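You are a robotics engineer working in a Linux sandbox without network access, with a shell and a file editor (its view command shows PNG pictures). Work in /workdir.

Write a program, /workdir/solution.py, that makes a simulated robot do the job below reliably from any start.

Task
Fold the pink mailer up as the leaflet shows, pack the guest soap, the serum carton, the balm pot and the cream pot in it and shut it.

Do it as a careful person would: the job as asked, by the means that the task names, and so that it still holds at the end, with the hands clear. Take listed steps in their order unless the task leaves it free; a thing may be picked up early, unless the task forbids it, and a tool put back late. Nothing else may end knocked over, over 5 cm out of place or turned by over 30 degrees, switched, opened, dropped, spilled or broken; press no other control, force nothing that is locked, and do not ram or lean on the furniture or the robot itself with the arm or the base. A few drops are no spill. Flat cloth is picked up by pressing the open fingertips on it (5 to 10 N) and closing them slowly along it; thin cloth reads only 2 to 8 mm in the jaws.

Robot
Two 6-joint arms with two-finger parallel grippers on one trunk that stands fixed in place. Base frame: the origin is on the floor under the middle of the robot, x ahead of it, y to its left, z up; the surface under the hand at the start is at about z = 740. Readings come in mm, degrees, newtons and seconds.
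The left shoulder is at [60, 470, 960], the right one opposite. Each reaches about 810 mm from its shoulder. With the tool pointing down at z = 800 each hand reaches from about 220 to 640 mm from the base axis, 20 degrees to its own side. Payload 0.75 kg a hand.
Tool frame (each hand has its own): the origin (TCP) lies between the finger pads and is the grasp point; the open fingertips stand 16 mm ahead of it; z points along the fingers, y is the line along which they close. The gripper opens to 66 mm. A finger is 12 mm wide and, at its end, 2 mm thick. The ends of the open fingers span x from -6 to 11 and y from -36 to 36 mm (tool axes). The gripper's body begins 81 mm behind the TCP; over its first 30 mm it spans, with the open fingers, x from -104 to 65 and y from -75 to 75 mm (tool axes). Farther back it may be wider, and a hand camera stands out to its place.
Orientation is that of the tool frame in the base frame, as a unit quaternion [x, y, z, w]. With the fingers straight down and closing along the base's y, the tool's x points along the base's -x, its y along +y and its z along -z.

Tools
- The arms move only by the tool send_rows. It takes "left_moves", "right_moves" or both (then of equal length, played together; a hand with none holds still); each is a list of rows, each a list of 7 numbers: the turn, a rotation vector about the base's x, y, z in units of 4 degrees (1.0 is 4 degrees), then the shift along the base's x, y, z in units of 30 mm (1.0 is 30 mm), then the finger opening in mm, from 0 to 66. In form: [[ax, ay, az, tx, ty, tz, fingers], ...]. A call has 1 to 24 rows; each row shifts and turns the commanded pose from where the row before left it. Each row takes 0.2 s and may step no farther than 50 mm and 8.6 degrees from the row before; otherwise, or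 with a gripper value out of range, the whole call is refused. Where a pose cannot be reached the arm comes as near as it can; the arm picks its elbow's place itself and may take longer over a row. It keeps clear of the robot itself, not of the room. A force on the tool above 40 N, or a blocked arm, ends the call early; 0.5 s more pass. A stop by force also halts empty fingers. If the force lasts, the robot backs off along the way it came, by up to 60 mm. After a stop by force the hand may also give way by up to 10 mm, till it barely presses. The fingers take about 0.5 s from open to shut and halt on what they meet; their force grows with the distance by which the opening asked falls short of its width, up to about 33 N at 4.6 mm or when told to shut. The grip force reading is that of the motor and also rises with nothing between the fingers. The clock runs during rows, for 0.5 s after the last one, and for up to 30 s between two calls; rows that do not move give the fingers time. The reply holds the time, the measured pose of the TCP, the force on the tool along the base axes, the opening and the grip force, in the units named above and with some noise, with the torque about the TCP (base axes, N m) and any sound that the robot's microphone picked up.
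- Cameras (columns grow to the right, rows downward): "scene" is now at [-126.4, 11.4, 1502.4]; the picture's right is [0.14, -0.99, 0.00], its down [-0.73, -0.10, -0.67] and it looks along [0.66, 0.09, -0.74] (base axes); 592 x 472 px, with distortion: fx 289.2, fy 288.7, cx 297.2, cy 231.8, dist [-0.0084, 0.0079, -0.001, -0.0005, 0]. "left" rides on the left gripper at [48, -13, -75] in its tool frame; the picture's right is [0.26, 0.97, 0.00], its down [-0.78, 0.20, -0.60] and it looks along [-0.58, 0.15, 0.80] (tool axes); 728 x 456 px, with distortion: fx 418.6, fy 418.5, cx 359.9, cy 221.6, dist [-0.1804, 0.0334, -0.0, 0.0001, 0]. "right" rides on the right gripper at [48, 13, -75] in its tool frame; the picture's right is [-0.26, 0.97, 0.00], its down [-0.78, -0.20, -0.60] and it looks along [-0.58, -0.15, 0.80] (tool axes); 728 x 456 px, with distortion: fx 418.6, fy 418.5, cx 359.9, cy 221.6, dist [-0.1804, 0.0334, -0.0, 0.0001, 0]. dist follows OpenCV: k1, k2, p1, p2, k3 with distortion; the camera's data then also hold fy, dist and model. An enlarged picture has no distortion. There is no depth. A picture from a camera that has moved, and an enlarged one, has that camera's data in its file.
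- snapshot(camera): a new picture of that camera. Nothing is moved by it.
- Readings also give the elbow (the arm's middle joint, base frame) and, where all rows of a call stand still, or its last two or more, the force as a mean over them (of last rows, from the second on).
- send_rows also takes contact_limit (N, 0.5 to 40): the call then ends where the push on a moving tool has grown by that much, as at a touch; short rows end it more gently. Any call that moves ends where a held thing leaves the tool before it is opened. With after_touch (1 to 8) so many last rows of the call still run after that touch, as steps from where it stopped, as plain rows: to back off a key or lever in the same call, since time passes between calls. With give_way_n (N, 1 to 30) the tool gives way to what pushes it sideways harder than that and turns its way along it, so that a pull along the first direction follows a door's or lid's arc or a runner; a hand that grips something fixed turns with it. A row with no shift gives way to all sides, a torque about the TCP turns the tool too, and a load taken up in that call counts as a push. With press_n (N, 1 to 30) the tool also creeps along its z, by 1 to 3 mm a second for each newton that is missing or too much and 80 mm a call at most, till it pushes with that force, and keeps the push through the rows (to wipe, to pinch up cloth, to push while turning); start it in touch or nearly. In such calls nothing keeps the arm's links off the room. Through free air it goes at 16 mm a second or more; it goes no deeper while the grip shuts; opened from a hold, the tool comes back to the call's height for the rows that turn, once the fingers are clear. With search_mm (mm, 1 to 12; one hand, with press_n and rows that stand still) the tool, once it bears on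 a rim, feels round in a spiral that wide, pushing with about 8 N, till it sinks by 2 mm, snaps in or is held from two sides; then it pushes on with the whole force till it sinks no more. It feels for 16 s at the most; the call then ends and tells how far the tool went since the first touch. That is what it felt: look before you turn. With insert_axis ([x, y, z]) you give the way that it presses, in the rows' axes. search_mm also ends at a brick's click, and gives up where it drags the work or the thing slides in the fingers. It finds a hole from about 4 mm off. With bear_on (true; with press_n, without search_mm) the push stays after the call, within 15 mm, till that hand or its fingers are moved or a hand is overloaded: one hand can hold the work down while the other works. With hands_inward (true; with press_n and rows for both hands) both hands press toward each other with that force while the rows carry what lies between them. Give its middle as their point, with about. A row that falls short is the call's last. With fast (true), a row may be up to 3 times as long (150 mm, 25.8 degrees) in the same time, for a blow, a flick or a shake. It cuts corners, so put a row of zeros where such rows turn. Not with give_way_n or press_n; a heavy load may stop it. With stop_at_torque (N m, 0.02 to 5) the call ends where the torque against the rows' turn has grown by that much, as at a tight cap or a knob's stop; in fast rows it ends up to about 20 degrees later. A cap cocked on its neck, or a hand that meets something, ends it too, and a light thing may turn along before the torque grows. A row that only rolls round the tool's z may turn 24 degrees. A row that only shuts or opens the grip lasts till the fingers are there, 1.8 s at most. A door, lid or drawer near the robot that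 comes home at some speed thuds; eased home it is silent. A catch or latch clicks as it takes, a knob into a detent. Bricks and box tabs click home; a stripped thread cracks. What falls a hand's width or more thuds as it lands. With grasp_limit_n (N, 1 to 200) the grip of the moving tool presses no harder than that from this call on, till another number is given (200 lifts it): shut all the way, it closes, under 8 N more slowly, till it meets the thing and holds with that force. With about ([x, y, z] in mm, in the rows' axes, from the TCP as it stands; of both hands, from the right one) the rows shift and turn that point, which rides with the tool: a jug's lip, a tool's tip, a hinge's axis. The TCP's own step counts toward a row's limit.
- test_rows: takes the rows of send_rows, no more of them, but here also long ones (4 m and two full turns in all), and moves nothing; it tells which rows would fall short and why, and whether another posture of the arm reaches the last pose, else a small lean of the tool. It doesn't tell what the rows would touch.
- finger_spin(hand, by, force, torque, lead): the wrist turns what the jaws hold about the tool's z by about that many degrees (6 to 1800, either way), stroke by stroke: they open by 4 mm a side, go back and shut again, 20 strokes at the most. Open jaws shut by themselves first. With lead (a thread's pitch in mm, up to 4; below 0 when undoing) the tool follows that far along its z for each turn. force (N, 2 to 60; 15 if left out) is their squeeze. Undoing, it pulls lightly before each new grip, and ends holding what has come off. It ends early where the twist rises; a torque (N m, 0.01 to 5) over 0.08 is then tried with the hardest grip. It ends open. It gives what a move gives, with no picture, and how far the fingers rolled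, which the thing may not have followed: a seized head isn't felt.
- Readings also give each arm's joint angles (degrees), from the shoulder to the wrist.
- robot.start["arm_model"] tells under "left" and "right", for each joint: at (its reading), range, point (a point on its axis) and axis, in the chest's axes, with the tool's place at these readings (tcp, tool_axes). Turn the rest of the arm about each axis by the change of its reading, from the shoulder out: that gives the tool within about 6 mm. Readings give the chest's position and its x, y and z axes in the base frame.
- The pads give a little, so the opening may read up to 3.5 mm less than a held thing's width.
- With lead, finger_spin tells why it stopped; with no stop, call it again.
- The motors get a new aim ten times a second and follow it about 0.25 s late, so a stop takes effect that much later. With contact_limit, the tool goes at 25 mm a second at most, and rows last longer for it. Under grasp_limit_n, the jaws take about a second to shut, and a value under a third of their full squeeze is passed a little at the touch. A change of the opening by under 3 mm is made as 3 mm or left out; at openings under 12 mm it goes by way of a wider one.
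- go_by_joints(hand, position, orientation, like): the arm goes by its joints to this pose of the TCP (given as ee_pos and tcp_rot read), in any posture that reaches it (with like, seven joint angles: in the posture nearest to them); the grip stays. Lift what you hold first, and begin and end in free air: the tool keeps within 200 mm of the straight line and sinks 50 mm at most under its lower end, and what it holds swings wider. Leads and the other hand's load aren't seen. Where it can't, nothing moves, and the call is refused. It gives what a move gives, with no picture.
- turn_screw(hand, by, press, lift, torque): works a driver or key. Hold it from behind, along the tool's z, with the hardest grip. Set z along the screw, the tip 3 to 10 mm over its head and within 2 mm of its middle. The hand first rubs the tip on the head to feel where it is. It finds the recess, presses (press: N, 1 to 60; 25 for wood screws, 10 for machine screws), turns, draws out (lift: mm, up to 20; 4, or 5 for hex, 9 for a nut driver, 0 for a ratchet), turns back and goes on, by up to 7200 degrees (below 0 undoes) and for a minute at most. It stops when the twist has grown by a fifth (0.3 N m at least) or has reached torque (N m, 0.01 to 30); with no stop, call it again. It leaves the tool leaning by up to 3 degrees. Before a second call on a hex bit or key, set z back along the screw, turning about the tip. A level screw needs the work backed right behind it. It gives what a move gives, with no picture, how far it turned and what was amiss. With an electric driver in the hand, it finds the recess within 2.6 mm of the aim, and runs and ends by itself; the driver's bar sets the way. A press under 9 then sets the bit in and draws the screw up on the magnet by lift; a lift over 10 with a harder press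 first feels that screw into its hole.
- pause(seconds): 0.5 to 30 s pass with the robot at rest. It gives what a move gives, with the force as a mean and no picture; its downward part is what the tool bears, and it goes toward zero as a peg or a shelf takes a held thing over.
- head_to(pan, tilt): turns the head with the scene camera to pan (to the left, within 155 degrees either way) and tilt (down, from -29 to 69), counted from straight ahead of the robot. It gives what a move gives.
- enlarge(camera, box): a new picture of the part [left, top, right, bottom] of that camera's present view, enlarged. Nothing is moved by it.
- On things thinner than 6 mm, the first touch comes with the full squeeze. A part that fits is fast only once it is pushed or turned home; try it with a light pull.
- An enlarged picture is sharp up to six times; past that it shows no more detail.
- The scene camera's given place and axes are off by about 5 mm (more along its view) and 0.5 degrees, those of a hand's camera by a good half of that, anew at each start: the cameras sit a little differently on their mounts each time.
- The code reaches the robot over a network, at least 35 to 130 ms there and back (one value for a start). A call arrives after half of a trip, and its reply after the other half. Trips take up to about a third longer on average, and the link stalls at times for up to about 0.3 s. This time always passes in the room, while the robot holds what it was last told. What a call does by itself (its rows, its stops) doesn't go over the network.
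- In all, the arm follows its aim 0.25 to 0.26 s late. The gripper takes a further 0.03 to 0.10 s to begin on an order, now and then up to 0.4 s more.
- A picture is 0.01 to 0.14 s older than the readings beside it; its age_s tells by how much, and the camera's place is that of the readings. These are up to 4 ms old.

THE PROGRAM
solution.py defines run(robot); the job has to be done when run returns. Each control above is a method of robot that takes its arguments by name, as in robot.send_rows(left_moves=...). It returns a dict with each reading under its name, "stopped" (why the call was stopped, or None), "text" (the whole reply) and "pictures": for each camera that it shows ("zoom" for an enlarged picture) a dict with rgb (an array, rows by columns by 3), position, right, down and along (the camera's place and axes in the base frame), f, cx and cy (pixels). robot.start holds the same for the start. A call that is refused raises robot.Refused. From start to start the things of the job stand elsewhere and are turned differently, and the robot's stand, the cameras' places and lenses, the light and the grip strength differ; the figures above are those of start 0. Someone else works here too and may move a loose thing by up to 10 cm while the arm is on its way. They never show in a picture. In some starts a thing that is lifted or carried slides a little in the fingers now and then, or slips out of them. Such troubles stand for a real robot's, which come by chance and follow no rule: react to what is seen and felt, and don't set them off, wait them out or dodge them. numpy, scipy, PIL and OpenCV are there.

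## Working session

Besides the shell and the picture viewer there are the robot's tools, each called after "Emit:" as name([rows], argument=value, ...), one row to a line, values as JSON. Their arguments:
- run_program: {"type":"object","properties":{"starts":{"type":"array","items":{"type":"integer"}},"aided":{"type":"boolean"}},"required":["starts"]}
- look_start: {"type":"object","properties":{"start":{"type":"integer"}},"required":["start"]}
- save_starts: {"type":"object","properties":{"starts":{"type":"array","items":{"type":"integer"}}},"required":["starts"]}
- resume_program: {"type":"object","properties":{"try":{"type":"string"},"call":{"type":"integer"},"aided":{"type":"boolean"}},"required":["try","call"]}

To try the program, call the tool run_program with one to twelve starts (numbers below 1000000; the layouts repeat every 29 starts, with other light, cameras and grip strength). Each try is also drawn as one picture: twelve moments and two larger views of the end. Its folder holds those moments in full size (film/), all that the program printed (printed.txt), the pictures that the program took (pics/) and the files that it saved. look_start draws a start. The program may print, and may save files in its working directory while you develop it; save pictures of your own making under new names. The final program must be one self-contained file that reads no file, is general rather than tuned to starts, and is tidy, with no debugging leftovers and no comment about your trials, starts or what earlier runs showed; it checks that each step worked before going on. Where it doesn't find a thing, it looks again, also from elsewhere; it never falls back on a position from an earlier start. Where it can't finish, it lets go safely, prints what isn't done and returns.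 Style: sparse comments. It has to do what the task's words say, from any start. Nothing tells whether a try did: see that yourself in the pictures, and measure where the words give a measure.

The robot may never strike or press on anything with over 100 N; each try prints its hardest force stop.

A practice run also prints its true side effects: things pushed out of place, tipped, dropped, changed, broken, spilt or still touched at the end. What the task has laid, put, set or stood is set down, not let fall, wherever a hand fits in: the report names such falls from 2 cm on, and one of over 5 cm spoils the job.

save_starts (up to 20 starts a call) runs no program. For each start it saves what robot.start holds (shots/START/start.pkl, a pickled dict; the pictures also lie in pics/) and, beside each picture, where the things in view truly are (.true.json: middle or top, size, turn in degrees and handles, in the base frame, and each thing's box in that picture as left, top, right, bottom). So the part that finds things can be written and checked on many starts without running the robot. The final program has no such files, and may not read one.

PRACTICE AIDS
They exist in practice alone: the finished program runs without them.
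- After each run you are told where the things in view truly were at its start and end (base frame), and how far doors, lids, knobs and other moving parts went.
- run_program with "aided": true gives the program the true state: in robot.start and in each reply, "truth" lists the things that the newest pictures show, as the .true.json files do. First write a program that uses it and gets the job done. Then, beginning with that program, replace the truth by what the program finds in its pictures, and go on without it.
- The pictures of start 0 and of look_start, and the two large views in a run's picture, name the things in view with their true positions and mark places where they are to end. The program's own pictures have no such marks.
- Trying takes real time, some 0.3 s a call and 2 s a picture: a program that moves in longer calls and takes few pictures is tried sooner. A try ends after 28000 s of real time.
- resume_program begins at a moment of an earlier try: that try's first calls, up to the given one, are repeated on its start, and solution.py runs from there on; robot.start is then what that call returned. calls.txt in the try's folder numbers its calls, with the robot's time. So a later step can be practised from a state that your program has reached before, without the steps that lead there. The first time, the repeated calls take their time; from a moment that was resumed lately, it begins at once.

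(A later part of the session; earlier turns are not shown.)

```bash
cd /workdir/dev; cat e_cal.py f_items.py n_plan.py z_dev.py
```

```text
# ---------------------------------------------------------------- calibration

def hand_camera(side, q, given, offset, base, mount):
    """True pose of a hand's camera from its given pose."""
    (p0, R0), (p1, R1) = fk(side, q), fk(side, q + offset)
    turn = R1 @ R0.T
    return p1 + base + turn @ (given[0] - p0) + R1 @ mount[:3], turn @ given[1] @ rv(mount[3:])


def fit_arms(shots, guess):
    """Both arms' joint offsets, base shifts and camera mounts, and the blank's place, from views of the blank."""
    spread = np.tile(vec(1.5, .3, .4, 3, 1.5, 3, 4, 4, 1.2, 3, 3, 3, .3, .3, .3), 2)
    floor = np.diag(vec(.06, .06, .06, .35, .35, .35) ** 2)
    weights = [np.linalg.cholesky(np.linalg.inv(.25 * np.linalg.inv(shot[3][2]) + floor)).T for shot in shots]

    def errors(x):
        return {side: np.split(part, (6, 9)) for side, part in zip(SIDE, (x[:15], x[15:30]))}

    def misfit(x):
        (M, origin), out = frame(x[30:]), [x[:30] / spread]
        for (side, q, given, (t, R, _)), weight in zip(shots, weights):
            tc, Rc = hand_camera(side, q, given, *errors(x)[side])
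            out.append(weight @ np.r_[logr(R.T @ M.T @ Rc), (tc - origin) @ M - t])
        return np.concatenate(out)

    x = np.r_[np.zeros(30), guess]
    for loss in ('soft_l1', 'cauchy'):
        x = least_squares(misfit, x, loss=loss, f_scale=2.5).x
    return errors(x), x[30:], np.sqrt(np.mean(misfit(x)[30:].reshape(-1, 6) ** 2, 1))


HAND_POINTS = np.array([[0, 35, 16], [0, -35, 16], [-110, 22, -90], [-110, -22, -90], [-85, 0, -135], [66, 13, -85],
                        [66, -13, -85], [20, 75, -75], [-20, 75, -75], [20, -75, -75], [-20, -75, -75],
                        [0, 30, -200], [0, -30, -200]], float)
PARK = {s: Pose(vec(330, 450 * k, 1060), DOWN, 66) for s, k in SIDE.items()}


def survey_poses(side, place):
    """Varied postures whose camera shows the blank."""
    M, origin, k = rz(place[2]), vec(place[0], place[1], TABLE), SIDE[side]
    eye, sight = vec(49, -13 * k, -75), unit([-.45, .13 * k, .9])
    rng, found = np.random.default_rng(0), []
    for _ in range(6000):
        R = rz(rng.uniform(-180, 180)) @ ry(rng.uniform(0, 55)) @ rz(rng.uniform(-180, 180)) @ DOWN
        if (R @ sight)[2] > -.7:
            continue
        p = origin + M @ vec(0, 35, 0) - R @ (sight * rng.uniform(280, 350) + eye)
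        q, B = ik(side, p, R), p + HAND_POINTS @ R.T
        if q is None or slack(q) < 12 or q[4] < 25 or abs(q[3]) > 70 or abs(q[5]) > 130 or B[:, 2].min() < 860:
            continue
        if np.any((B[:, 0] < 220) & (B[:, 2] < 900)) or np.any((B[:, 0] > 430) & (B[:, 1] > 20) & (B[:, 2] < 1050)):
            continue
        found.append((q, Pose(p, R, 66)))
        if len(found) == 150:
            break
    Q = np.array([q for q, _ in found]) * vec(1, 1, 1, 1.5, 1.5, .7)
    chosen = [int(np.linalg.norm(Q - Q.mean(0), axis=1).argmin())]
    while len(chosen) < min(7, len(found)):
        chosen.append(int(np.linalg.norm(Q[:, None] - Q[chosen], axis=2).min(1).argmax()))
    return [found[i][1] for i in sorted(chosen, key=lambda i: Q[i, 5] * k)]


def calibrate(body, place):
    """Finds both arms' errors and the blank's true place from the hand cameras; None if the views disagree."""
    shots = []
    for side, arm in body.arms.items():
        for pose in survey_poses(side, place):
            body.swing({side: pose})
            view = View(body.look(side))
            found = camera_over_blank(view, place)
            if found:
                shots.append((side, arm.q.copy(), (view.t, view.R), found))
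        body.swing({side: PARK[side]})
    if len({shot[0] for shot in shots}) < 2:
        return None
    errors, place, misfit = fit_arms(shots, place)
    note('cal', misfit, *[np.concatenate(e) for e in errors.values()])
    if any(sum(shot[0] == side and m < 2.5 for shot, m in zip(shots, misfit)) < 5 for side in SIDE):
        return None
    for side, arm in body.arms.items():
        arm.offset, arm.base, arm.mount = errors[side]
        arm.goal = Pose(*arm.pose(arm.target), 66)
    return place


# ---------------------------------------------------------------- the things to pack

BOARD = TABLE + 8
# name: length, width, height, depth of its coloured part, hue
ITEMS = {'guest soap': (58, 38, 20, 20, 30), 'serum carton': (62, 22, 22, 22, 173),
         'balm pot': (40, 40, 18, 8, 56), 'cream pot': (38, 38, 22, 9, 270)}


def footprint(name, place, parts=1):
    length, width = ITEMS[name][:2]
    if length > width:
        rim = vec((1, 1), (1, -1), (-1, -1), (-1, 1))
        rim = np.vstack(np.linspace(rim, np.roll(rim, 1, 0), parts, endpoint=False))
    else:
        rim = np.c_[cosd(np.arange(0, 360, 15)), sind(np.arange(0, 360, 15))]
    return place[:2] + rim * (length / 2, width / 2) @ rz(place[2])[:2, :2].T


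def likeness(view, hue):
    """1 on a thing's colour, about 0 on glare and in the dark, -1 elsewhere."""
    rgb = cv2.GaussianBlur((view.rgb / view.cast / 255).astype(np.float32), (0, 0), .8)
    h, s, v = np.moveaxis(cv2.cvtColor(rgb, cv2.COLOR_RGB2HSV), 2, 0)
    h = h + 20 * (s - .6) * (hue < 100)
    match = np.clip((15 + 4 * (hue > 100) - np.abs(wrap(h - hue))) / 6, 0, 1) * np.clip((s - .12) / .12, 0, 1) * (v > .2)
    dark, glare = np.clip((.36 - v) / .08, 0, 1), np.clip((v - .7) / .1, 0, 1) * np.clip((.25 - s) / .1, 0, 1)
    return (match - (1 - match) * (1 - dark - 1.3 * glare)).astype(np.float32)


def find_item(view, name, floor, near=None):
    """x, y, yaw and floor of a thing that stands at this height; None if it isn't seen."""
    length, width, height, depth, hue = ITEMS[name]
    like = likeness(view, hue)
    sums = {k: np.pad(np.cumsum(image, 1), ((0, 0), (1, 0))) for k, image in ((1, like), (-1, np.maximum(like - .3, 0)))}

    def inside(place, image, grown=0):
        rim = footprint(name, place)
        rim += grown * (rim - place[:2]) / np.linalg.norm(rim - place[:2], axis=1)[:, None]
        uv = view.project(np.vstack([np.c_[rim, np.full(len(rim), floor + height - d)] for d in (0, depth)]))
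        a = cv2.convexHull(uv.astype(np.float32))[:, 0]
        b, rows = np.roll(a, -1, 0), np.arange(len(like))[:, None]
        crossing = (a[:, 1] <= rows) != (b[:, 1] <= rows)
        x = a[:, 0] + (rows - a[:, 1]) * (b - a)[:, 0] / np.where(crossing, (b - a)[:, 1], 1)
        x = np.clip(x + .5, 0, like.shape[1])[crossing].astype(np.float32).reshape(-1, 2)
        if not len(x):
            return 0, 1
        ends = sample(image, np.dstack([np.sort(x, 1), np.broadcast_to(rows, crossing.shape)[crossing].reshape(-1, 2)]))
        return (ends[:, 1] - ends[:, 0]).sum(), cv2.contourArea(a)

    found = []
    count, _, stats, centres = cv2.connectedComponentsWithStats(
        cv2.morphologyEx((like > .5).astype(np.uint8), cv2.MORPH_CLOSE, np.ones((3, 3))))
    for i in 1 + np.argsort(-stats[1:, 4])[:6]:
        P = view.ground(centres[i], floor + height - depth / 3)
        if not 150 < P[0] < 660 or not -340 < P[1] < 620 or near is not None and np.linalg.norm(P[:2] - near[:2]) > 45 \
                or stats[i, 4] < .1 * length * width * view.scale(P) ** 2:
            continue
        moves = np.vstack([np.zeros(3), np.eye(3), -np.eye(3)]) * (1, 1, 2 * (length > width))
        place = max((vec(*P[:2], a) for a in range(0, 180, 12)), key=lambda p: inside(p, sums[1])[0])
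        for step in (6, 6, 6, 3, 3, 3, 3, 1.5, 1.5, 1.5, 1.5, .7, .7, .7, .7, .3, .3, .3):
            place = max(place + step * moves, key=lambda p: inside(p, sums[1])[0])
        (score, area), spill = inside(place, sums[1]), inside(place, sums[-1], 9)[0] - inside(place, sums[-1], 2)[0]
        found.append((np.r_[place, floor], (score - spill) / area))
    return max(found + [(None, .15)], key=lambda f: f[1])[0]


def survey(eye, names):
    """Where these things stand, on the board or on the mat."""
    places = {}
    for zone in ZONES:
        missing = [name for name in names if name not in places]
        view = missing and eye.view(zone, 0)
        for name in missing:
            place = find_item(view, name, BOARD)
            if place is not None:
                ring = place[:2] + 1.5 * (footprint(name, place, 6) - place[:2])
                if np.mean(sample(view.tone, view.project(np.c_[ring, np.full(len(ring), BOARD)])) < -.55) > .5:
                    place = find_item(view, name, TABLE)
            if place is not None:
                places[name] = place
    return places
    def clear(self, side):
        """Draws a hand out along its fingers and away to its own side; what it carries is put back."""
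        body, arm = self.body, self.body.arms[side]
        carrying = side == 'left' and body.laden and arm.gap > 15
        body.laden &= side != 'left'
        free = arm.goal.but(gap=0 if carrying else min(66, arm.gap + 25), force=0 * UP)
        out = free.but(-45 * free.R[:, 2])
        M, origin = frame(self.place)
        x, y, z = (out.p - origin) @ M
        if z < 260:
            body.go({side: [free] * 3 + [out]}, step=12)
            body.go({side: self.overhead(out) if abs(x) < 110 and y < 50 else out.but(max(0, 122 - z) * UP)})
            body.go({side: self.outside(side, arm.goal)})
        if carrying:
            home = self.taken_from
            body.swing({side: Pose(self.retreat(home.p), home.R)})
            body.go({side: [home.but(45 * UP, 0), home.but(gap=0), home.but(gap=0), home, home, home, home.but(80 * UP)]}, step=10)
        body.swing({side: PARK[side]})
        body.play({side: [PARK[side]]}, grasp_limit_n=200)

    def release(self):
        """Takes both hands away, the holding one last."""
        holder, self.grip = self.grip and self.grip[0], None
        for side in sorted(SIDE, key=lambda s: s == holder):
            for _ in range(2):
                with suppress(Stopped):
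                    self.clear(side)
                    break
            with suppress(Stopped):
                self.body.home(side, PARK[side])

    def carry_out(self, stage):
        for attempt in range(4, -1, -1):
            try:
                if attempt < 4 and self.fit:
                    self.locate(*FLAPS)
                return stage()
            except Stopped as e:
                note('STOPPED', e)
                if not attempt:
                    raise
                self.release()

    def prepare(self):
        """Brings the blank to where the hand cameras see it well, and calibrates arms and head on it."""
        for side in SIDE:
            self.body.home(side, PARK[side])
        self.eye = Eye(self.body)
        self.locate(wide=True)
        for _ in range(3):
            self.bring(WORK, 25)
            self.body.swing(PARK)
            self.locate()
            before, place = self.place, calibrate(self.body, self.place)
            self.locate()
            if place is not None and np.abs(self.place - before).max() < 3 and self.eye.align(place):
                self.place = place
                return ck(self, 'cal')
        raise Failed('the arms cannot be calibrated')

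    def raise_walls(self):
        def flick_back():
            self.hold('tuck edge')
            self.flick('right', self.lifter('back', 97, 0, skew=.35), 157.5, 7, 1.8, (1, 3, 6, 10, 14, 19, 24, 29))
            self.expect({'back': 3}, 'lid')

        def flick_front():
            self.hold('front')
            self.flick('left', self.lifter('front', -22, 0), 57.8, 12, 4.8, (2, 4, 8, 12, 17, 23, 30))
            self.expect({'front': 8})

        def fold_front():
            self.hold('front')
            self.fold_front(163)
            self.creased.add('front')
            self.expect({'front': 87, 'left front ear': -34, 'right front ear': -34})

        def fold_back():
            self.hold('back')
            self.fold_back(157)
            self.creased.add('back')
            self.expect({'back': 85, 'lid': 1, 'left back ear': -22, 'right back ear': -22})

        if not self.creased:
            self.bring(WORK, 7)
        insist('the back wall does not lift', lambda: self.on('tuck', 0, 275)[0][2] > 8, flick_back, 5)
        insist('the front wall does not lift', lambda: self.angles['front'] > 5, flick_front, 5)
        for wall, attempt in (('front', fold_front), ('back', fold_back)):
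            insist('the %s wall does not stand' % wall, lambda: wall in self.creased and self.angles[wall] > 60, attempt, 2)
            ck(self, wall)

    def stand_wall(self, wall, angle):
        for more in (0, 3):
            if self.angles[wall] < angle - 3:
                self.hold('right ears')
                self.stand(wall, angle + more)
                self.expect({wall: angle})
        if self.angles[wall] < angle - 10:
            raise Failed('the %s wall does not stand' % wall)

    def turn_ear_in(self, side, wall):
        ear = '%s %s ear' % (side, wall)

        def attempt():
            if self.angles[wall] < 71:
                self.stand_wall(wall, 78)
            if wall == 'back' and self.angles[wall] > 85:
                self.hold('left')
                self.lay_back(82)
                self.expect({wall: 80})
            self.hold('left' if side == 'left' else 'right ears')
            self.fold_ear(side, wall, 163)
            self.expect({ear: 85, wall: 68})

        insist('the %s does not stay in' % ear, lambda: self.angles[ear] > 70, attempt)

    def turn_ears_in(self):
        self.bring(SQUARE, 15)
        for side, wall in product(SIDE, ('back', 'front')):
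            self.turn_ear_in(side, wall)
        for wall in ('front', 'back'):
            self.stand_wall(wall, 89)
        ck(self, 'ears')

    def build_side(self, side):
        outer, top, inner = parts = [side + ' ' + part for part in ('outer', 'top', 'inner')]
        ears, pressed = [side + ' front ear', side + ' back ear'], []

        def flick():
            self.hold(side)
            self.flick(side, self.lifter(inner, 0, 90), 56.2, 12, 3, (2, 4, 8, 12, 17, 23, 30, 38, 46, 54))
            self.expect({inner: 11}, outer)

        def raise_outer():
            insist('the %s side does not lift' % side, lambda: self.on(inner, -SIDE[side] * 214.4, 0)[0][2] > 8, flick, 5)
            self.hold(side)
            self.raise_side(side)
            self.expect({outer: 44}, inner, *ears)
            ck(self, side + '_raised')

        def lock():
            self.site = ROLL[side]
            self.shift(OTHER[side], self.site)
            clicks = self.body.clicks
            self.lock_side(side)
            self.angles.update(dict.fromkeys(ears, 90.0))
            self.expect(dict.fromkeys(parts, 90.0), 'front', 'back')
            pressed.append(self.angles[outer] > 82 and self.angles[top] + self.angles[inner] > 150)
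            if pressed[-1] and (self.body.clicks >= clicks + 2 or sum(pressed) > 1):
                self.angles.update(dict.fromkeys(parts + ears, 90.0))
                self.fixed.update(parts + ears)

        insist('the %s side does not stand' % side, lambda: self.angles[outer] > 30, raise_outer, 2)
        insist('the tabs of the %s side do not lock' % side, lambda: outer in self.fixed, lock, 4)
        ck(self, side)

    def build_sides(self):
        self.build_side('left')
        self.bring(ACROSS, 20)
        self.build_side('right')

    def turn_wing_in(self, side, work):
        def attempt():
            self.hold(side + work)
            self.fold_wing(side)
            self.expect({side + ' wing': 95}, 'lid')

        insist('the %s wing does not stay in' % side, lambda: self.angles[side + ' wing'] > 86, attempt)

    def turn_wings_in(self):
        self.bring(PACK, 15)
        for side in ('right', 'left'):
            self.turn_wing_in(side, ' wing')
        self.let_go()
        ck(self, 'wings')

    def inside(self, place):
        M, origin = frame(self.place)
        return place is not None and np.all(np.abs((place[:2] - origin[:2]) @ M[:2, :2]) < (80, 55))

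    def pack(self):
        places = {}
        for _ in range(14):
            if not places:
                self.body.swing(PARK)
                self.locate('lid', 'left wing', 'right wing')
                items(self, 'packed')
                todo = [name for name in ITEMS if not self.inside(find_item(self.fit.view, name, TABLE + CARD))]
                if not todo:
                    return ck(self, 'packed')
                places = {n: p for n, p in survey(self.eye, todo).items() if not self.inside(p)}
                self.surveyed(places)
                if not places:
                    raise Stopped('the %s is not to be seen' % todo[0])
            name = max(places, key=lambda n: min(self.grasp(n, places)[1], 5))
            if self.take(name, places):
                self.put(name)
                del places[name]
            else:
                places = {}
        raise Failed('the %s is not in the box' % todo[0])

    def shut(self):
        body = self.body

        def open_lid():
            self.site = self.place
            self.hold('left, packed')
            self.open_lid()
            self.expect({'lid': 2}, 'tuck', 'left wing', 'right wing')

        def crease_tuck():
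            self.crease_tuck(85)
            self.expect({'tuck': 42}, 'lid')

        for _ in range(3):
            insist('the lid does not open again', lambda: self.angles['lid'] < 12, open_lid)
            for side in ('right', 'left'):
                self.turn_wing_in(side, ', packed')
            self.bring(PACK, 25)
            self.let_go()
            self.back_up()
            self.confirm()
            insist('the tuck does not stay bent', lambda: self.angles['tuck'] > 30, crease_tuck)
            ck(self, 'tuck')
            home = self.close_lid()
            body.go({'right': self.goal('right').but(frame(self.place)[0] @ vec(170, 20, 40))})
            body.swing(PARK)
            self.expect(dict.fromkeys(('lid', 'tuck', 'left wing', 'right wing'), 90.0))
            if home and self.angles['lid'] > 80:
                return ck(self, 'shut')
        raise Failed('the lid does not stay shut')


def run(robot):
    job = Job(Body(robot))
    stages = [(job.prepare, 'finding the mailer'), (job.raise_walls, 'raising the front and back walls'),
              (job.turn_ears_in, 'turning the ears in'), (job.build_sides, 'rolling and locking the side walls'),
              (job.turn_wings_in, 'turning the wings in'), (job.pack, 'packing'), (job.shut, 'shutting the lid')]
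    for i, (stage, _) in enumerate(stages):
        try:
            job.carry_out(stage)
        except Failed as trouble:
            note('FAILED', trouble)
            job.release()
            print('Gave up: %s. Not done: %s.' % (trouble, ', '.join(what for _, what in stages[i:])))
            return


import pickle, os, glob
np.set_printoptions(precision=1, suppress=True, linewidth=200)
_out=open('out.txt','a')
def note(*a): print(*a,file=_out,flush=True)
_call=Body.call; CALLS=[0]; LAST={}; WATCH=[]
def _logged(self,name,**k):
    r=_call(self,name,**k); CALLS[0]+=1; LAST['r']=r; LAST['t']=r.get('time',LAST.get('t'))
    for l in r.get('text','').split('\n'):
        if 'heard' in l or 'stopped' in l: note(CALLS[0],'>>',l[:170])
    return r
Body.call=_logged
def thing(r,name):
    for t in r.get('truth') or []:
        if t['name']==name: return t
def short(n): return n[12:].replace('wall top','top').replace(' wall','').replace('lid wing','wing').replace(' flap','')
def tiny(n): return n.replace('left ','L').replace('right ','R').replace(' ear','E').replace('front','fr').replace('back','bk')
def true_angles(r): return {short(t['name']):t['now'] for t in r.get('truth') or [] if 'now' in t}
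def true_place(r,angles=None):
    m=thing(r,'pink mailer')
    if not m: return None
    A=dict(angles or {}); T={short(t['name']):t for t in r['truth'] if 'now' in t}; A.update({n:t['now'] for n,t in T.items()})
    F=fold(A); P=[(0,0)]; Q=[m['centre'][:2]]
    for n,t in T.items():
        o=np.array(PANELS[n][3]); c=vec(*(o.min(0)+o.max(0))/2,1.4); P.append((F[n][0]@c+F[n][1])[:2]); Q.append(t['centre'][:2])
    P,Q=np.array(P),np.array(Q)
    if len(P)<4: return vec(*m['centre'][:2],m['yaw'])
    return least_squares(lambda x:(x[:2]+P@rz(x[2])[:2,:2].T-Q).ravel(),vec(*m['centre'][:2],m['yaw']),loss='cauchy',f_scale=.6).x
def hands(job):
    M=rz(job.place[2])
    return ' '.join(f"{s[0]}:m{(a.miss()@M).round().astype(int)}F{(a.felt@M).round().astype(int)}g{a.gap:.0f}" for s,a in job.body.arms.items() if a.pose()[0][2]<TABLE+75 or np.abs(a.goal.force).max()>0)
def keep(im,tag): os.makedirs('v',exist_ok=True); cv2.imwrite(f'v/{CALLS[0]:03d}_{tag.replace(" ","_")}.png',im)
def overlay(F):
    im=F.view.rgb[:,:,::-1].copy(); _,_,uv,n,off,sh,la=F.probe(F.x,2)
    for p,s,l in zip(uv,sh,la): cv2.circle(im,tuple(int(v) for v in p*8),7,(0,200,0) if s else (0,0,255) if l else (0,255,255),-1,cv2.LINE_AA,3)
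    return im
_locate=Job.locate
def _loc(self,*loose,**k):
    import sys,time
    who=sys._getframe(1).f_code.co_name; before=dict(place=self.place.copy(),angles=dict(self.angles),fixed=set(self.fixed),loose=loose,R=self.eye.whole.R,t=self.eye.whole.t); t0=time.process_time()
    try: _locate(self,*loose,**k)
    except Failed: note(CALLS[0],who,'LOST',true_angles(LAST['r']),true_place(LAST['r'])); raise
    if k.get('wide'): return
    r=LAST['r']; T=true_angles(r); p=true_place(r,self.angles); F=self.fit; sh,la=F.tally(F.x); sp=dict(zip(FLAPS,F.spread[10:]))
    txt=[f"{tiny(n)}={a:.0f}"+(f"/{T[n]:.0f}" if n in T else '')+(f"~{sp[n]:.0f}" if sp[n]>2.5 else '') for n,a in self.angles.items() if n in loose or (n in T and abs(T[n]-a)>4) or abs(a-before['angles'][n])>5]
    note(CALLS[0],who,self.place.round().astype(int),'' if p is None else f"e{(self.place-p).round(1)}",f"{sh.sum()}-{la.sum()}",*txt,hands(self))
    keep(overlay(F),who); pickle.dump({**before,'picture':{k:v for k,v in r['pictures']['zoom'].items() if k!='rgb'},'truth':T,'true_place':p,'found':(self.place,self.angles)},open(f'v/{CALLS[0]:03d}.pkl','wb'))
Job.locate=_loc
def _watch(self,tag):
    import sys
    who=sys._getframe(1).f_code.co_name
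    if who not in WATCH and 'all' not in WATCH: return note('  ',who,tag,hands(self))
    v=self.eye.view(corners(self.place,self.angles),20); T=true_angles(LAST['r'])
    note('  ',CALLS[0],who,tag,*[f"{tiny(n)}={a:.0f}" for n,a in T.items() if abs(a-self.angles[n])>3],hands(self)); keep(v.rgb[:,:,::-1],who+'_'+tag)
Job.watch=_watch
def ck(job,tag):
    d=dict(arms={s:{**a.__dict__,'goal':a.goal.__dict__,'trail':[]} for s,a in job.body.arms.items()},calls=CALLS[0],whole=job.eye.whole.__dict__,job={k:v for k,v in job.__dict__.items() if k not in('body','eye','fit','taken_from')})
    pickle.dump(d,open(f'ck_{tag}.pkl','wb')); note('==',tag,'call',CALLS[0],'t',LAST.get('t'))
def rejob(robot,run,tag):
    d=pickle.load(open(glob.glob(f'/workdir/runs/{run}*/ck_{tag}.pkl')[0],'rb'))
    body=Body.__new__(Body); body.robot=robot; body.laden=False; body.clicks=0; body.arms={}
    for s,v in d['arms'].items():
        a=Arm.__new__(Arm); a.__dict__.update(v); a.goal=Pose(**v['goal']); body.arms[s]=a
    CALLS[0]=d['calls']; job=Job(body); job.__dict__.update(d['job']); job.eye=Eye.__new__(Eye); job.eye.body=body
    job.eye.whole=View.__new__(View); job.eye.whole.__dict__.update(d['whole']); return job
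def items(job,tag):
    r=LAST['r']; M,O=frame(true_place(r,job.angles) if thing(r,'pink mailer') else job.place)
    note('   ',*[f"{n[:5]}{((vec(*t['centre'])-O)@M).round().astype(int).tolist()}y{wrap(t['yaw']-job.place[2],180):.0f}t{t['tilt']}" for n in ITEMS for t in [thing(r,n)] if t])
def _err(name,p):
    t=thing(LAST['r'],name)
    return '' if not t or p is None else 'e%s'%vec(p[0]-t['centre'][0],p[1]-t['centre'][1],wrap(p[2]-t['yaw'],180)*(ITEMS[name][0]>ITEMS[name][1])).round(1)
def _noted(self,view,name,place,seen):
    keep(view.rgb[:,:,::-1],'hover_'+name); note(CALLS[0],'hover',name,None if seen is None else (seen-place)[:3],_err(name,seen))
def _surveyed(self,places): note(CALLS[0],'survey',*[f"{n[:5]}{p.round().astype(int).tolist()}{_err(n,p)}r{self.grasp(n,places)[1]:.0f}" for n,p in places.items()])
Job.noted,Job.surveyed=_noted,_surveyed
```

```bash
cd /workdir/dev; cat m_job.py
```

```text
# ---------------------------------------------------------------- the job

OTHER = {'left': 'right', 'right': 'left'}
WORK = vec(385, -110, -120)
SQUARE = vec(360, -135, -90)
ACROSS = vec(400, 0, -105)
ROLL = {'left': vec(360, -100, -90), 'right': ACROSS}
PACK = vec(355, -18, -97)
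HUB = vec(325, 250, TABLE + 90)
# name: its place in the box, and the hand's lean and turn there
SLOTS = {'guest soap': ((42, 0), (-6, -15), 0), 'serum carton': ((1, 0), (0, -15), 0),
         'balm pot': ((-40, 24), (6, -25), 15), 'cream pot': ((-41, -20), (6, -3), 0)}
# what is worked on: the hand that holds the mailer down meanwhile, where, and its axes
GRIPS = {'tuck edge': ('left', -30, -5, tool((-12, -26), 243)), 'front': ('right', -4, 12, tool((30, 14), 200)),
         'back': ('left', -142, -15, tool((-36, -10), 190)), 'right ears': ('left', -30, -3, tool((-28, -13), 90)),
         'left': ('right', 43, 11, tool((5, -22), 100)), 'right': ('left', -34, 11, tool((-10, -23), 74)),
         'left wing': ('right', 20, -2, tool((5, -17), 88)), 'right wing': ('left', -34, 11, tool((-10, -23), 74)),
         'left, packed': ('right', 90, 3, tool((42, -7), -45), 61), 'right, packed': ('left', -89, -15, tool((-22, -14), 135), 61)}
CREASE = 280.0
FINGERS = np.array([(u * (5.5 + .325 * d), v * np.interp(d, (0, 16, 36, 51, 66), (2, 7.5, 17, 23, 26)), -d)
                    for d in range(0, 67, 2) for u in (-1, 1) for v in (-1, 1)])


def natural(side, P):
    """Tool axes for a fingertip at P: upright, or leaning back as far as the reach needs."""
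    back = unit((shoulder(side) - P)[:2])
    for lean in range(0, 41, 2):
        R = tool(lean * back, atand(back[1], back[0]))
        if np.linalg.norm(P - (HAND + 16.5) * R[:, 2] - shoulder(side)) < 565:
            return R


def steps(first, last, step):
    return np.linspace(first, last, int(abs(last - first) / step) + 2)[1:]


def kept(angle):
    """The bend that a crease keeps from a fold to this angle."""
    return .58 * (angle - 13)


def insist(complaint, done, attempt, tries=3):
    for _ in range(tries):
        if done():
            return
        attempt()
    if not done():
        raise Failed(complaint)


class Job:
    def __init__(self, body):
        self.body, self.site = body, WORK
        self.eye = self.fit = self.grip = self.taken_from = None
        self.place, self.angles = vec(380, -100, -90), dict.fromkeys(FLAPS, 0.0)
        self.creased, self.fixed = set(), set()

    def locate(self, *loose, wide=False):
        """Finds the mailer anew; the loose flaps may be well off the angles expected."""
        doubt = {name: 0 if name in self.fixed else 10 if name in loose else 2 if angle else .7
                 for name, angle in self.angles.items()}
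        held = any(arm.goal.force[2] < -10 for arm in self.body.arms.values())
        for turn, span in ((0, 25), (36, 130), (180, 330))[2 * wide:]:
            fit = Fit(self.eye.view(corners(self.place, self.angles), span), self.place, self.angles)
            if turn:
                fit.search(turn, span)
            if wide:
                self.place = fit.x[6:9]
                return self.locate(*loose)
            if fit.follow(doubt, 0 if held else .7):
                break
        else:
            raise Stopped('the mailer is not to be seen')
        self.fit, self.place = fit, fit.x[6:9].copy()
        self.angles = {name: angle if abs(angle) > 2.5 or name in loose or self.angles[name] else 0.0
                       for name, angle in zip(FLAPS, fit.x[10:])}

    def expect(self, angles, *loose):
        self.angles.update(angles)
        self.locate(*angles, *loose)

    def away_from(self, target, within):
        off = target - self.place
        return np.hypot(off[0], off[1]) > within or abs(off[2]) > within / 3

    def confirm(self):
        before = self.place
        self.locate()
        if self.away_from(before, 15):
            raise Stopped('the mailer has moved')

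    def tip(self, p, R, gap=0.0, finger=0, force=(0, 0, 0)):
        return tip_pose(self.place, p, R, gap, finger, force)

    def goal(self, side):
        return self.body.arms[side].goal

    def travel(self, poses, height=110):
        """Takes the hands up, across and to straight above the poses."""
        def raised(p):
            return p.but(max(0, TABLE + height - p.p[2]) * UP, force=0 * UP)
        low = {s: raised(self.goal(s)) for s in poses if self.goal(s).p[2] < TABLE + height - 5}
        if low:
            self.body.go(low)
        self.body.swing({s: raised(p) for s, p in poses.items()})

    def bear(self, poses, force):
        """Brings shut fingertips down on the card and presses with them; tells how much higher they found it."""
        if self.angles['back'] > 40:
            for side, pose in poses.items():
                self.body.go({side: self.outside(side, self.goal(side))})
                self.body.swing({side: self.station(side)})
            self.body.swing({s: self.overhead(p) for s, p in poses.items()})
        else:
            self.travel(poses)
        self.body.go({s: p.but((0, 0, 8)) for s, p in poses.items()}, rest=1)
        self.body.settle(*poses, within=2)
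        self.body.go({s: [p, p.but(force=-14 * UP)] for s, p in poses.items()}, step=3, rest=1)
        found = {s: self.body.arms[s].miss()[2] * UP for s in poses}
        self.body.go({s: [p.but(found[s], force=-f * UP) for f in (14, force)] for s, p in poses.items()}, rest=1)
        return found

    def grip_poses(self, grips, place):
        M, origin = frame(place)
        poses = {}
        for side, (x, y, *axes) in grips.items():
            P = origin + M @ vec(x, y, axes[1] if len(axes) > 1 else CARD)
            R = M @ axes[0] if axes else natural(side, P)
            if R is None or P[0] < 262 and not axes:
                return None
            poses[side] = Pose(P - 16.5 * R[:, 2], R)
        return poses

    def slide(self, grips, target, force=20):
        self.let_go()
        count = int(max(np.linalg.norm((target - self.place)[:2]) / 10, abs(target - self.place)[2] / 3, 3))
        stages = [self.grip_poses(grips, p) for p in np.linspace(self.place, target, count + 1)]
        if not all(stages):
            raise Failed('the mailer lies out of reach')
        found = self.bear(stages[0], force)
        paths = {}
        for s in grips:
            track = [step[s].but(found[s]) for step in stages]
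            paths[s] = [b.but(force=.4 * force * unit(b.p - a.p) - force * UP) for a, b in zip(track, track[1:])]
            paths[s] += [paths[s][-1], track[-1].but(force=-force * UP)]
        self.body.go(paths)
        self.place = target.copy()
        self.withdraw(*grips)
        self.locate()

    def bring(self, target, within):
        """Slides the mailer to where the hands can work on it, in the way that suits how far it is folded."""
        self.site, flat = target, {'left': (-130, -15), 'right': (125, 20)}

        def attempt():
            if self.angles['left wing'] > 60:
                return self.slide({s: GRIPS[OTHER[s] + ', packed'][1:] for s in SIDE}, target)
            if self.angles['right front ear'] > 70 and self.angles['front'] > 78:
                return self.shift('left' if self.place[1] > -60 else 'right', target)
            if self.angles['back'] > 40:
                return self.slide({'left': (-128, -5, tool((-10, -16), 135)), 'right': (125, -5, tool((-8, -8), 62))}, target)
            shift = (target - self.place - (0, 10, 0)) * (1, 1, 0)
            part = next((t for t in np.linspace(0, 1, 6) if self.grip_poses(flat, self.place + t * shift)), 1)
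            if part > 0:
                return self.slide({'right': (45, 25)}, self.place + min(1, part + .2) * shift)
            return self.slide(flat, target)

        insist('the mailer does not slide into place', lambda: not self.away_from(target, within), attempt, 5)

    def on(self, panel, x, y, off=0.0, **angles):
        """A point of a panel, off its middle plane toward the inside, and the panel's axes."""
        R, t = fold({**self.angles, **{k.replace('_', ' '): v for k, v in angles.items()}})[panel]
        return R @ vec(x, y, CARD / 2 + off) + t, R

    def hold(self, work):
        """Has the mailer held down as this work needs it."""
        side, *grip = GRIPS[work]
        self.bring(self.site, 20)
        if self.grip != (side, work):
            self.let_go()
            self.grip = side, work
            self.bear(self.grip_poses({side: grip}, self.place), 21)
            self.confirm()

    def clamp(self, side):
        """Holds the box by its front wall."""
        if self.grip != (side, 'wall'):
            self.let_go()
            k, body = SIDE[side], self.body
            pose = self.tip((-k * 43, -56.5, 42), tool((-k * 33, 0), 90 + k * 90), 30)
            self.enter(side, pose.but(-55 * pose.R[:, 2]))
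            body.settle(side)
            body.go({side: pose}, step=12, rest=1)
            self.grip = side, 'wall'
            body.play({side: [pose.but(gap=0)] * 5})
            if not 1 < body.arms[side].gap < 5:
                raise Stopped('the front wall is not in the fingers')
            body.go({side: pose.but(gap=0, force=-11 * UP)}, rest=1)
            self.confirm()

    def shift(self, side, target):
        """Slides the box by its front wall."""
        self.clamp(side)
        held, (M, origin) = self.goal(side), frame(self.place)
        moved = frame(target)[0] @ M.T
        there = Pose(frame(target)[1] + moved @ (held.p - origin), moved @ held.R, 0, held.force)
        self.body.go({side: [held.but(force=-3 * UP), there.but(force=-3 * UP), there]}, step=10, turn=3, rest=1)
        self.place = target.copy()
        self.locate()

    def let_go(self):
        if self.grip:
            (side, work), self.grip = self.grip, None
            if work == 'wall':
                free = self.goal(side).but(force=0 * UP)
                self.body.go({side: [free] + [free.but(gap=30)] * 3 + [free.but(-45 * free.R[:, 2], 30)]})
            self.withdraw(side)

    def station(self, side):
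        return self.tip((-SIDE[side] * 205, -45, 115), tool((-SIDE[side] * 6, -10), 90 + SIDE[side] * 25))

    def overhead(self, pose):
        """The pose lifted to above the front wall, well clear of the lid."""
        M, origin = frame(self.place)
        x, y, z = (pose.p - origin) @ M
        return pose.but(M @ vec(0, min(-45 - y, 0), max(122 - z, 36)), force=0 * UP)

    def withdraw(self, *sides):
        """Takes hands up from the mailer and along the front wall to their own sides."""
        free = {s: self.goal(s).but(force=0 * UP) for s in sides}
        self.body.go({s: [p, p.but(frame(self.place)[0] @ vec(0, -10, 35)), self.overhead(p)] for s, p in free.items()})
        self.body.swing({s: self.station(s) for s in sides})

    def brace(self, side, force):
        """The holding hand's pose, pushing back against a force of the other hand."""
        held = self.goal(side)
        return held.but(force=held.force[2] * UP - .6 * force * vec(1, 1, 0))

    def lifter(self, panel, along, camera, lean=(0, 0), skew=0.0):
        """A maker of poses for the open finger that works from outside on a wall, by angle and distance from its crease."""
        out = vec(*PANELS[panel][2], 0)
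        axis = np.abs(np.cross(UP, out))
        hinge = vec(*PANELS[panel][1], CARD / 2) + along * axis

        def at(angle, r, tilt, push=0, lift=0, down=0, deep=0, gap=62, finger=1):
            R = rv(tilt * np.cross(UP, out)) @ tool(lean, camera)
            way, inward = cosd(angle) * out + sind(angle) * UP, cosd(angle) * UP - sind(angle) * out
            return self.tip(hinge + r * way - CARD / 2 * inward + deep * R[:, 2], R, gap,
                            finger * np.sign(R[:, 1] @ out), lift * inward - push * unit(way + skew * axis) - down * UP)
        return at

    def flick(self, side, at, r, push, lift, angles):
        """Sets a fingertip against a flat edge and lifts it by friction, far enough for the crease to keep a bend."""
        body, other = self.body, OTHER[side]
        self.travel({side: at(0, r + 4, 4)})
        body.go({side: at(0, r + 4, 4, deep=-7)}, rest=1)
        body.settle(side)
        body.go({side: [at(0, r + 4, 4), at(0, r + 4, 4, down=2), at(0, r - 1, 4, 2, down=3)]}, step=3)
        last = at(0, r - 1, 4, push, down=3)
        body.go({side: last, other: self.brace(other, last.force)}, rest=1)
        off = body.arms[side].miss() * vec(1, 1, 0)
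        self.watch('hooked')
        body.play({side: [at(a, r - 1, 4 + a / 4, push * min(1, 32 / a), min(a / 15, 1) * lift).but(off) for a in angles]})
        top = angles[-1]
        body.go({side: [at(top, r + 3, 4 + top / 4), at(top, r + 12, 4 + top / 4, deep=-40)],
                 other: self.brace(other, 0 * UP)})

    def sweep(self, side, arc, firm=0):
        """Follows an arc while the other hand holds against it; pushes on with up to firm newtons till its end is reached."""
        body, other = self.body, OTHER[side]
        body.play({side: arc + arc[-1:], other: [self.brace(other, p.force) for p in arc]})
        for _ in range(3):
            last = self.goal(side)
            spare = firm - np.linalg.norm(last.force)
            if spare < 1 or -body.arms[side].miss() @ unit(last.force) < 1:
                break
            more = min(-body.arms[side].miss() @ unit(last.force), 6, spare)
            body.go({side: last.but(force=last.force + more * unit(last.force))}, rest=1)

    def scoop(self, side, at, edge, start, top, tilt, deep, gap, step):
        """Gets the finger under a raised edge; gives the poses that take the panel on to top degrees."""
        below = min(deep, (edge * sind(start) - 1) / cosd(tilt(start)))
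        before = at(start, edge + 10, tilt(start), deep=below - 3, gap=gap)
        self.travel({side: before})
        self.body.go({side: before}, rest=1)
        self.body.settle(side, within=2)

        def pose(a, load):
            lift = np.clip(load, 0, 1) * CREASE / (edge - deep / 2)
            if a + tilt(a) < 90:
                return at(a, edge, tilt(a), lift=lift, deep=min(deep, below + edge * sind(a - start) / 2), gap=gap)
            return at(a, edge - deep, tilt(a), lift=lift, gap=gap)

        self.body.go({side: pose(start, 0)}, step=6)
        return [pose(a, (a - start) / 12) for a in steps(start, top, step)]

    def fold_front(self, top):
        at = self.lifter('front', -36, 0)
        self.sweep('left', self.scoop('left', at, 57.8, min(45, self.angles['front']), top, lambda a: 25, 18, 32, 8), 24)
        rest = kept(top) - 8
        self.sweep('left', [at(a, 40, 25, lift=min(7, (a - rest) / 6), gap=32) for a in steps(top, rest, 12)])
        self.withdraw('left')

    def fold_back(self, top):
        """Takes the wall over by the tuck, then slides down the lid and presses on the wall itself."""
        start = min(45, self.angles['back'] + .7 * self.angles['lid'])
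< truncated lines 309-381 >
..., pose, way=(50, 0, 20)):
        """Comes in from outside, at last along this way (outward, backward, upward from the pose)."""
        self.body.go({side: self.outside(side, self.goal(side))})
        self.body.swing({side: self.outside(side, pose)})
        self.body.go({side: [pose.but(frame(self.place)[0] @ (way * vec(-SIDE[side], 1, 1))), pose]}, rest=1)

    def raise_side(self, side):
        name = side + ' outer'

        def at(a, *args, **more):
            return self.lifter(name, 0, 90, (0, np.interp(a, (45, 100), (-1, -10))))(a, *args, **more)
        tip = self.on(side + ' inner', -SIDE[side] * 214.4, 0)[0]
        start = atand(tip[2] - CARD / 2, abs(tip[0]) - 93.3)
        self.sweep(side, self.scoop(side, at, 117, start, 108, lambda a: 20, 18, 50, 7))
        self.watch('pass1')
        self.sweep(side, [at(a, 104, 20, lift=np.clip((a - 55) / 25, 0, 2), gap=50) for a in steps(108, 45, 10)])
        self.body.go({side: self.goal(side).but(70 * UP)})

    def roll_side(self, side):
        """The inner finger takes the inner wall over and down, the outer one backs the outer wall."""
        k = SIDE[side]

        def pose(p, tilt, gap, force, lean=-12):
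            R = tool((-k * tilt, lean), 90 + k * (lean + 12))
            return self.tip((-k * p[0], 0, p[1]), R, gap, np.sign(k * R[0, 1]), (-k * force[0], 0, force[1]))

        def rising(a, load):
            out, up = vec(cosd(22), -sind(22)), vec(sind(22), cosd(22))
            edge = vec(93.3, CARD / 2) + 120 * vec(cosd(a), sind(a))
            return pose(edge - 25 * up + 13 * out, 22, 62, np.clip(load, 0, 1) * 1.6 * vec(-sind(a), cosd(a)),
                        np.interp(a, (55, 104), (-2, -12)))

        def rolling(a):
            top = min(a - 25, 90)
            p = vec(93, 59.5) + 6.8 * vec(-sind(top), cosd(top)) + 35 * vec(-sind(a), cosd(a)) + 2 * vec(cosd(a), sind(a))
            tilt = np.interp(a, (80, 140), (22, 0))
            gap = min(62, (95.5 + np.interp(a, (100, 135), (20, 0)) - p[0]) / cosd(tilt))
            return pose(p, tilt, gap, (np.interp(a, (30, 90, 120), (-4, -1, -2)), np.interp(a, (30, 90, 130), (-2.5, -5, -6))))

        def hooked(a, load):
            P, A = self.on(side + ' inner', -k * 193, 0, -2 - 12 * (load < 0), **{side + ' outer': a})
            return pose((-k * P[0], P[2]), 22, 62, np.clip(load, 0, 1) * vec(-4, min(0, 3 * A[2, 2])))

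        start, bent = self.angles[side + ' outer'], self.angles[side + ' top'] + self.angles[side + ' inner']
        if bent < 45:
            arc = [rising(a, (a - start - 6) / 12) for a in (start - 8, *steps(start - 8, 104, 7))]
        else:
            arc = [hooked(start, -1)] + [hooked(a, (a - start) / 12) for a in steps(start, 94, 6)]
        self.travel({side: arc[0]}, 110 if bent < 45 else 150)
        self.body.go({side: arc[0]}, rest=1)
        self.sweep(side, arc[1:] + [rolling(a) for a in steps(np.clip(bent, 40, 130), 150, 8)])
        self.watch('rolled')

    def lock_side(self, side):
        """Pinches the wall shut at its foot, so that the tabs ride over the base, and rocks them into their slots."""
        k, body = SIDE[side], self.body

        def astride(depth, rock, gap, width, down=0):
            way, across = vec(-k * sind(rock), 0, -cosd(rock)), vec(k * cosd(rock), 0, -sind(rock))
            return self.tip(vec(-k * 95.2, 0, 59.5) + depth * way + width / 2 * across, tool((k * rock, -12), 90), gap,
                            force=-down * UP)

        if self.angles[side + ' outer'] > 80 and self.angles[side + ' top'] + self.angles[side + ' inner'] > 150:
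            self.travel({side: astride(-15, 0, 40, 25)})
            body.go({side: [astride(-15, 0, 40, 25), astride(35, 0, 40, 25)]}, step=10)
        else:
            self.roll_side(side)
        body.go({side: [astride(51, 0, 31, 31, 3), astride(51, 0, 31, 10, 2)], OTHER[side]: self.brace(OTHER[side], 0 * UP)},
                step=4, rest=1)
        body.play({side: [astride(51, 0, 0, 10, 2)] * 6})
        self.watch('shut')
        body.go({side: [astride(50, a, 0, (9 + 50 * sind(a)) / cosd(a), 8) for a in (4, 8, 12)]}, turn=2, rest=1)
        self.watch('rocked')
        body.play({side: [astride(50, 12, 34, 20)] * 3})
        self.watch('open')
        body.go({side: [astride(45, 0, 34, 10), astride(-25, 0, 34, 10)]})
        self.watch('up')
        body.go({side: astride(-25, 0, 0, 10)}, rest=1)
        top = self.tip((-k * 88.5, 0, 61), tool((-k * 16, -14), 90 + k * 45))
        body.go({side: top.but(12 * UP)}, rest=1)
        body.settle(side, within=1.5)
        body.go({side: [top, top.but(force=frame(self.place)[0] @ vec(k * 2, 0, -24))]}, step=4, rest=2)
        self.watch('pressed')
        self.withdraw(side)

    def fold_wing(self, side):
        """The front finger takes the wing round; pinched flat on the lid, it then stays square to it."""
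        name, k, body = side + ' wing', SIDE[side], self.body
        M = frame(self.place)[0]
        R = tool((-k * 45, 0), 90 + k * 90)
        front, lid = -np.sign(R[1, 1]), self.on('lid', 0, 168)[0][1]

        def pose(a, load):
            r, load = np.interp(a, (90, 130), (41, 36)), np.clip(load, 0, 1)
            gap = np.clip(r * sind(a) + np.interp(a, (0, 90, 110, 150), (14, 26, 26, 5)), 0, 64)
            give = {'lid': self.angles['lid'] + 11 * load * max(0, cosd(a))}
            return self.against(name, -k * (82.3 + r), 168, R, load * 4.5, gap, front, **give, **{name: a})

        start = self.angles[name]
        first = pose(start - 20, 0)
        self.enter(side, first)
        self.sweep(side, [pose(a, (a - start) / 15) for a in steps(start - 20, 150, 10)])
        self.watch('round')
        flat = self.tip((-k * 48, lid - 1.5, 112), R, self.goal(side).gap)
        body.go({side: flat}, step=4)
        body.play({side: [flat.but(gap=0)] * 8})
        self.watch('flat')
        self.sweep(side, [pose(a, (a - 100) / 50) for a in steps(160, 70, 12)])
        body.go({side: self.goal(side).but(M @ vec(-k * 70, 0, 20))})

    def back_up(self):
        """Sets the right hand's fingertips behind the back wall, so that the box cannot slide away."""
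        M = frame(self.place)[0]
        stop = self.against('back', 15, 94, tool((50, 35), 114), 0)
        self.body.swing({'right': self.station('right').but(M @ vec(40, 0, 40))})
        self.body.swing({'right': stop.but(M @ vec(170, 12, 40))})
        self.body.go({'right': [stop.but(M @ vec(40, 12, 5)), stop.but(M @ vec(0, 8, 0))]}, rest=1)
        self.body.settle('right', within=1.5)
        self.body.go({'right': stop}, step=3)

    def crease_tuck(self, top):
        """Takes the tuck by its corner and turns it forward."""
        body = self.body

        def pose(a, gap, back=0):
            P, A = self.on('tuck', -50, 250, tuck=a)
            way = sind(18) * A[:, 0] - cosd(18) * A[:, 1]
            return self.tip(P - back * way, aim(way, -A[:, 2]), gap)

        start = self.angles['tuck']
        self.travel({'left': pose(start, 44, 45)}, 230)
        body.go({'left': pose(start, 44)}, rest=1)
        body.play({'left': [pose(start, 0)] * 6})
        self.watch('held')
        load = frame(self.place)[0] @ vec(0, 2.5, -3)
        self.sweep('left', [pose(a, 0).but(force=min(1, (a - start) / 13) * load) for a in steps(start, top, 4)])
        self.watch('turned')
        self.sweep('left', [pose(a, 0) for a in steps(top, kept(top), 6)])
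        body.play({'left': [pose(kept(top), 30)] * 2})
        body.go({'left': pose(kept(top), 30, 45)})

    def close_lid(self):
        """One finger steers the tuck in behind the front wall, the other brings the lid down; tells whether it went home."""
        body, M = self.body, frame(self.place)[0]

        def axes(tilt):
            return rx(tilt) @ tool((np.interp(tilt, (-12, 40), (-32, -10)), 0), 180)

        def steering(tuck, tilt, load):
            R = axes(tilt)
            p = self.against('tuck', 0, 260, R, 0, 50, -np.sign(R[:, 1] @ rx(tilt)[:, 1]), tuck=tuck)
            return p.but(force=-6 * np.clip(load, 0, 1) * UP)

        def corner(lid, tilt, load, gap=None):
            R, across = axes(tilt), rx(tilt)[:, 1]
            (T, A), (P, B) = self.on('tuck', 0, 258, -CARD / 2, lid=lid, tuck=116), self.on('lid', 0, 200, -CARD / 2, lid=lid)
            gap = gap or (P - T) @ B[:, 2] / (across @ B[:, 2])
            return self.tip(T, R, gap, -np.sign(R[:, 1] @ across), 4.5 * (A[:, 2] + np.clip(load, 0, 1) * B[:, 2]))

        def pressing(lid, y, tilt, gap, force):
            R = axes(tilt)
            P, A = self.on('lid', 0, y, -CARD / 2, lid=lid)
            return self.tip(P, R, gap, np.sign(R[1, 1]), force * A[:, 2])

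        lid, tuck = self.angles['lid'], self.angles['tuck']
        first = steering(tuck - 20, 55, 0)
        self.travel({'left': first.but(M @ vec(0, -30, 25))}, 240)
        body.go({'left': first}, rest=1)
        self.sweep('left', [steering(a, 55, (a - tuck) / 12) for a in steps(tuck - 20, 114, 7)]
                   + [corner(lid, t, 0, 50) for t in steps(55, -12, 5)])
        self.watch('steered')
        self.sweep('left', [corner(a, np.interp(a, (0, 22, 70), (-12, -6, 35)), (a - lid) / 12) for a in steps(lid, 45, 4)])
        self.watch('half')
        self.sweep('left', [corner(a, np.interp(a, (0, 22, 70), (-12, -6, 35)), 1) for a in steps(45, 69, 4)])
        self.watch('in')
        body.go({'left': [pressing(70, 189, 35, 40, 4), pressing(72, 192, 18, 62, 5)], 'right': self.brace('right', 0 * UP)}, turn=4)
        self.watch('over')
        body.go({'left': [pressing(80, 192, 14, 62, 8), pressing(90, 192, 10, 62, 10), pressing(90, 192, 10, 62, 22)]}, step=4, rest=2)
        self.watch('down')
        proud = body.arms['left'].miss()[2]
        free = self.goal('left').but(force=0 * UP)
        body.go({'left': [free, free.but(60 * UP)]})
        return proud < 4

    def open_lid(self):
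        """Pushes a lid that has sprung up half way back by the tuck's edge."""
        R = tool((-25, -10), 180)
        arc = [self.tip(self.on('tuck', 0, 276, lid=a)[0] + 22 * R[:, 2] - (0, 9, 0), R, force=(0, 2 * (a < self.angles['lid']), 0))
               for a in steps(self.angles['lid'] + 6, -3, 5)]
        ahead = frame(self.place)[0] @ vec(0, -15, 0)
        self.enter('left', arc[0].but(ahead), (60, 0, 30))
        self.body.go({'left': arc + [arc[-1].but(2 * ahead + 40 * UP, force=0 * UP)]})

    def retreat(self, P):
        """Where the hand can turn freely on its way to or from a thing at P."""
        nearer = P[:2] + 100 * unit(shoulder('left')[:2] - P[:2])
        return vec(*np.clip(nearer, (325, 240), (380, 450)), TABLE + 80)

    def grasp(self, name, places):
        """The pose for taking a thing that leaves arm and fingers the most room, and that room."""
        (length, width), place = ITEMS[name][:2], places[name]
        P = vec(place[0], place[1], place[3] + 12)
        others = np.vstack([footprint(n, p, 4) for n, p in places.items() if n != name] + [(0, 0)]) - P[:2]
        options = []
        for skew, cant in product((-9, 0, 9, 171, 180, 189) if length > width else range(0, 360, 15), (0, -12, 12)):
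            turn = place[2] + 90 + skew
            R = rz(turn) @ tool((cant, SLOTS[name][1][1]), 90)
            ways = [ik('left', p, R) for p in (P - 10 * R[:, 2], P + 60 * UP, self.retreat(P))]
            if any(q is None for q in ways) or np.ptp(ways, axis=0).max() > 90:
                continue
            B = P + (HAND_POINTS - 10 * UP) @ R.T
            across, along = np.abs(others @ rz(turn)[:2, :2]).T
            free = across[along < 14].min(initial=99) - width / 2 - 7.5
            plate = np.maximum(B[:, 0] - 170, B[:, 2] - 850).min()
            column = np.linalg.norm((B - shoulder('left'))[:, :2], axis=1).min() - 95
            joints = min(min(slack(q - self.body.arms['left'].offset), q[4] - 8) for q in ways)
            room = min(5 * joints, plate, column, 3 * free, 30) - .1 * (B[:, 0].max() - P[0]) * (P[0] > 330) \
                - .4 * abs(wrap(skew, 180)) * (length > width) - .6 * abs(cant)
            options.append((Pose(P - 10 * R[:, 2], R, min(66, width + np.clip(free, 7, 26))), room))
        return max(options, key=lambda option: option[1], default=(None, -99))

    def take(self, name, places):
        """Picks a thing up; tells whether it was still where it had been seen."""
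        body, arm, place = self.body, self.body.arms['left'], places[name]
        grasp = self.grasp(name, places)[0]
        if grasp is None:
            raise Failed('the %s is out of reach' % name)
        body.swing({'left': Pose(self.retreat(place), grasp.R, grasp.gap)})
        body.go({'left': grasp.but(45 * UP)}, rest=1)
        body.settle('left')
        view = View(body.look('left'))
        view.t, view.R = hand_camera('left', arm.q, (view.t, view.R), arm.offset, arm.base, arm.mount)
        seen = find_item(view, name, place[3], place)
        self.noted(view, name, place, seen)
        if seen is None or np.linalg.norm((seen - place)[:2]) > 12:
            return False
        turn = wrap(seen[2] - place[2], 180) * (ITEMS[name][0] > ITEMS[name][1])
        if abs(turn) > 12:
            return False
        grasp = Pose(grasp.p + (seen - place)[:3] * (1, 1, 0), rz(turn) @ grasp.R, grasp.gap)
        body.go({'left': grasp.but(24 * UP)}, rest=1)
        body.settle('left')
        body.go({'left': grasp}, step=8, rest=1)
        body.play({'left': [grasp.but(gap=0)]}, grasp_limit_n=8)
        note('   gap', arm.gap, arm.miss())
        if not 15 < arm.gap < ITEMS[name][1] + 4:
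            body.go({'left': [grasp, grasp, grasp.but(100 * UP)]})
            return False
        body.laden, self.taken_from = True, grasp
        body.go({'left': grasp.but(45 * UP, 0)}, step=12)
        body.go({'left': Pose(self.retreat(place), grasp.R)})
        return True

    def put(self, name):
        body, arm = self.body, self.body.arms['left']
        slot, lean, turn = SLOTS[name]

        def poses():
            M, origin = frame(self.place)
            R = M @ rz(turn) @ tool(lean, 90)
            down = Pose(origin + M @ vec(*slot, CARD + 12) - 10 * R[:, 2], R)
            return [Pose(origin + M @ vec(x, -45, 100), R) for x in (-190, slot[0])] + [down.but(-80 * R[:, 2]), down]

        body.swing({'left': Pose(HUB, poses()[0].R)})
        body.go({'left': poses()[0]})
        self.locate()
        *way, down = poses()
        body.go({'left': way + [down.but(-30 * down.R[:, 2])]}, rest=1)
        body.settle('left')
        body.go({'left': down.but(10 * UP)}, step=6)
        body.laden = False
        body.go({'left': down.but(force=-2 * UP)}, step=5, rest=1)
        note('   gap', arm.gap, hands(self))
        loose = arm.gap + 7
        body.play({'left': [down.but(gap=loose)] * 2}, grasp_limit_n=200)
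        body.go({'left': [p.but(gap=loose) for p in way[::-1]]}, step=15)
        body.go({'left': Pose(HUB, down.R, loose)})
```

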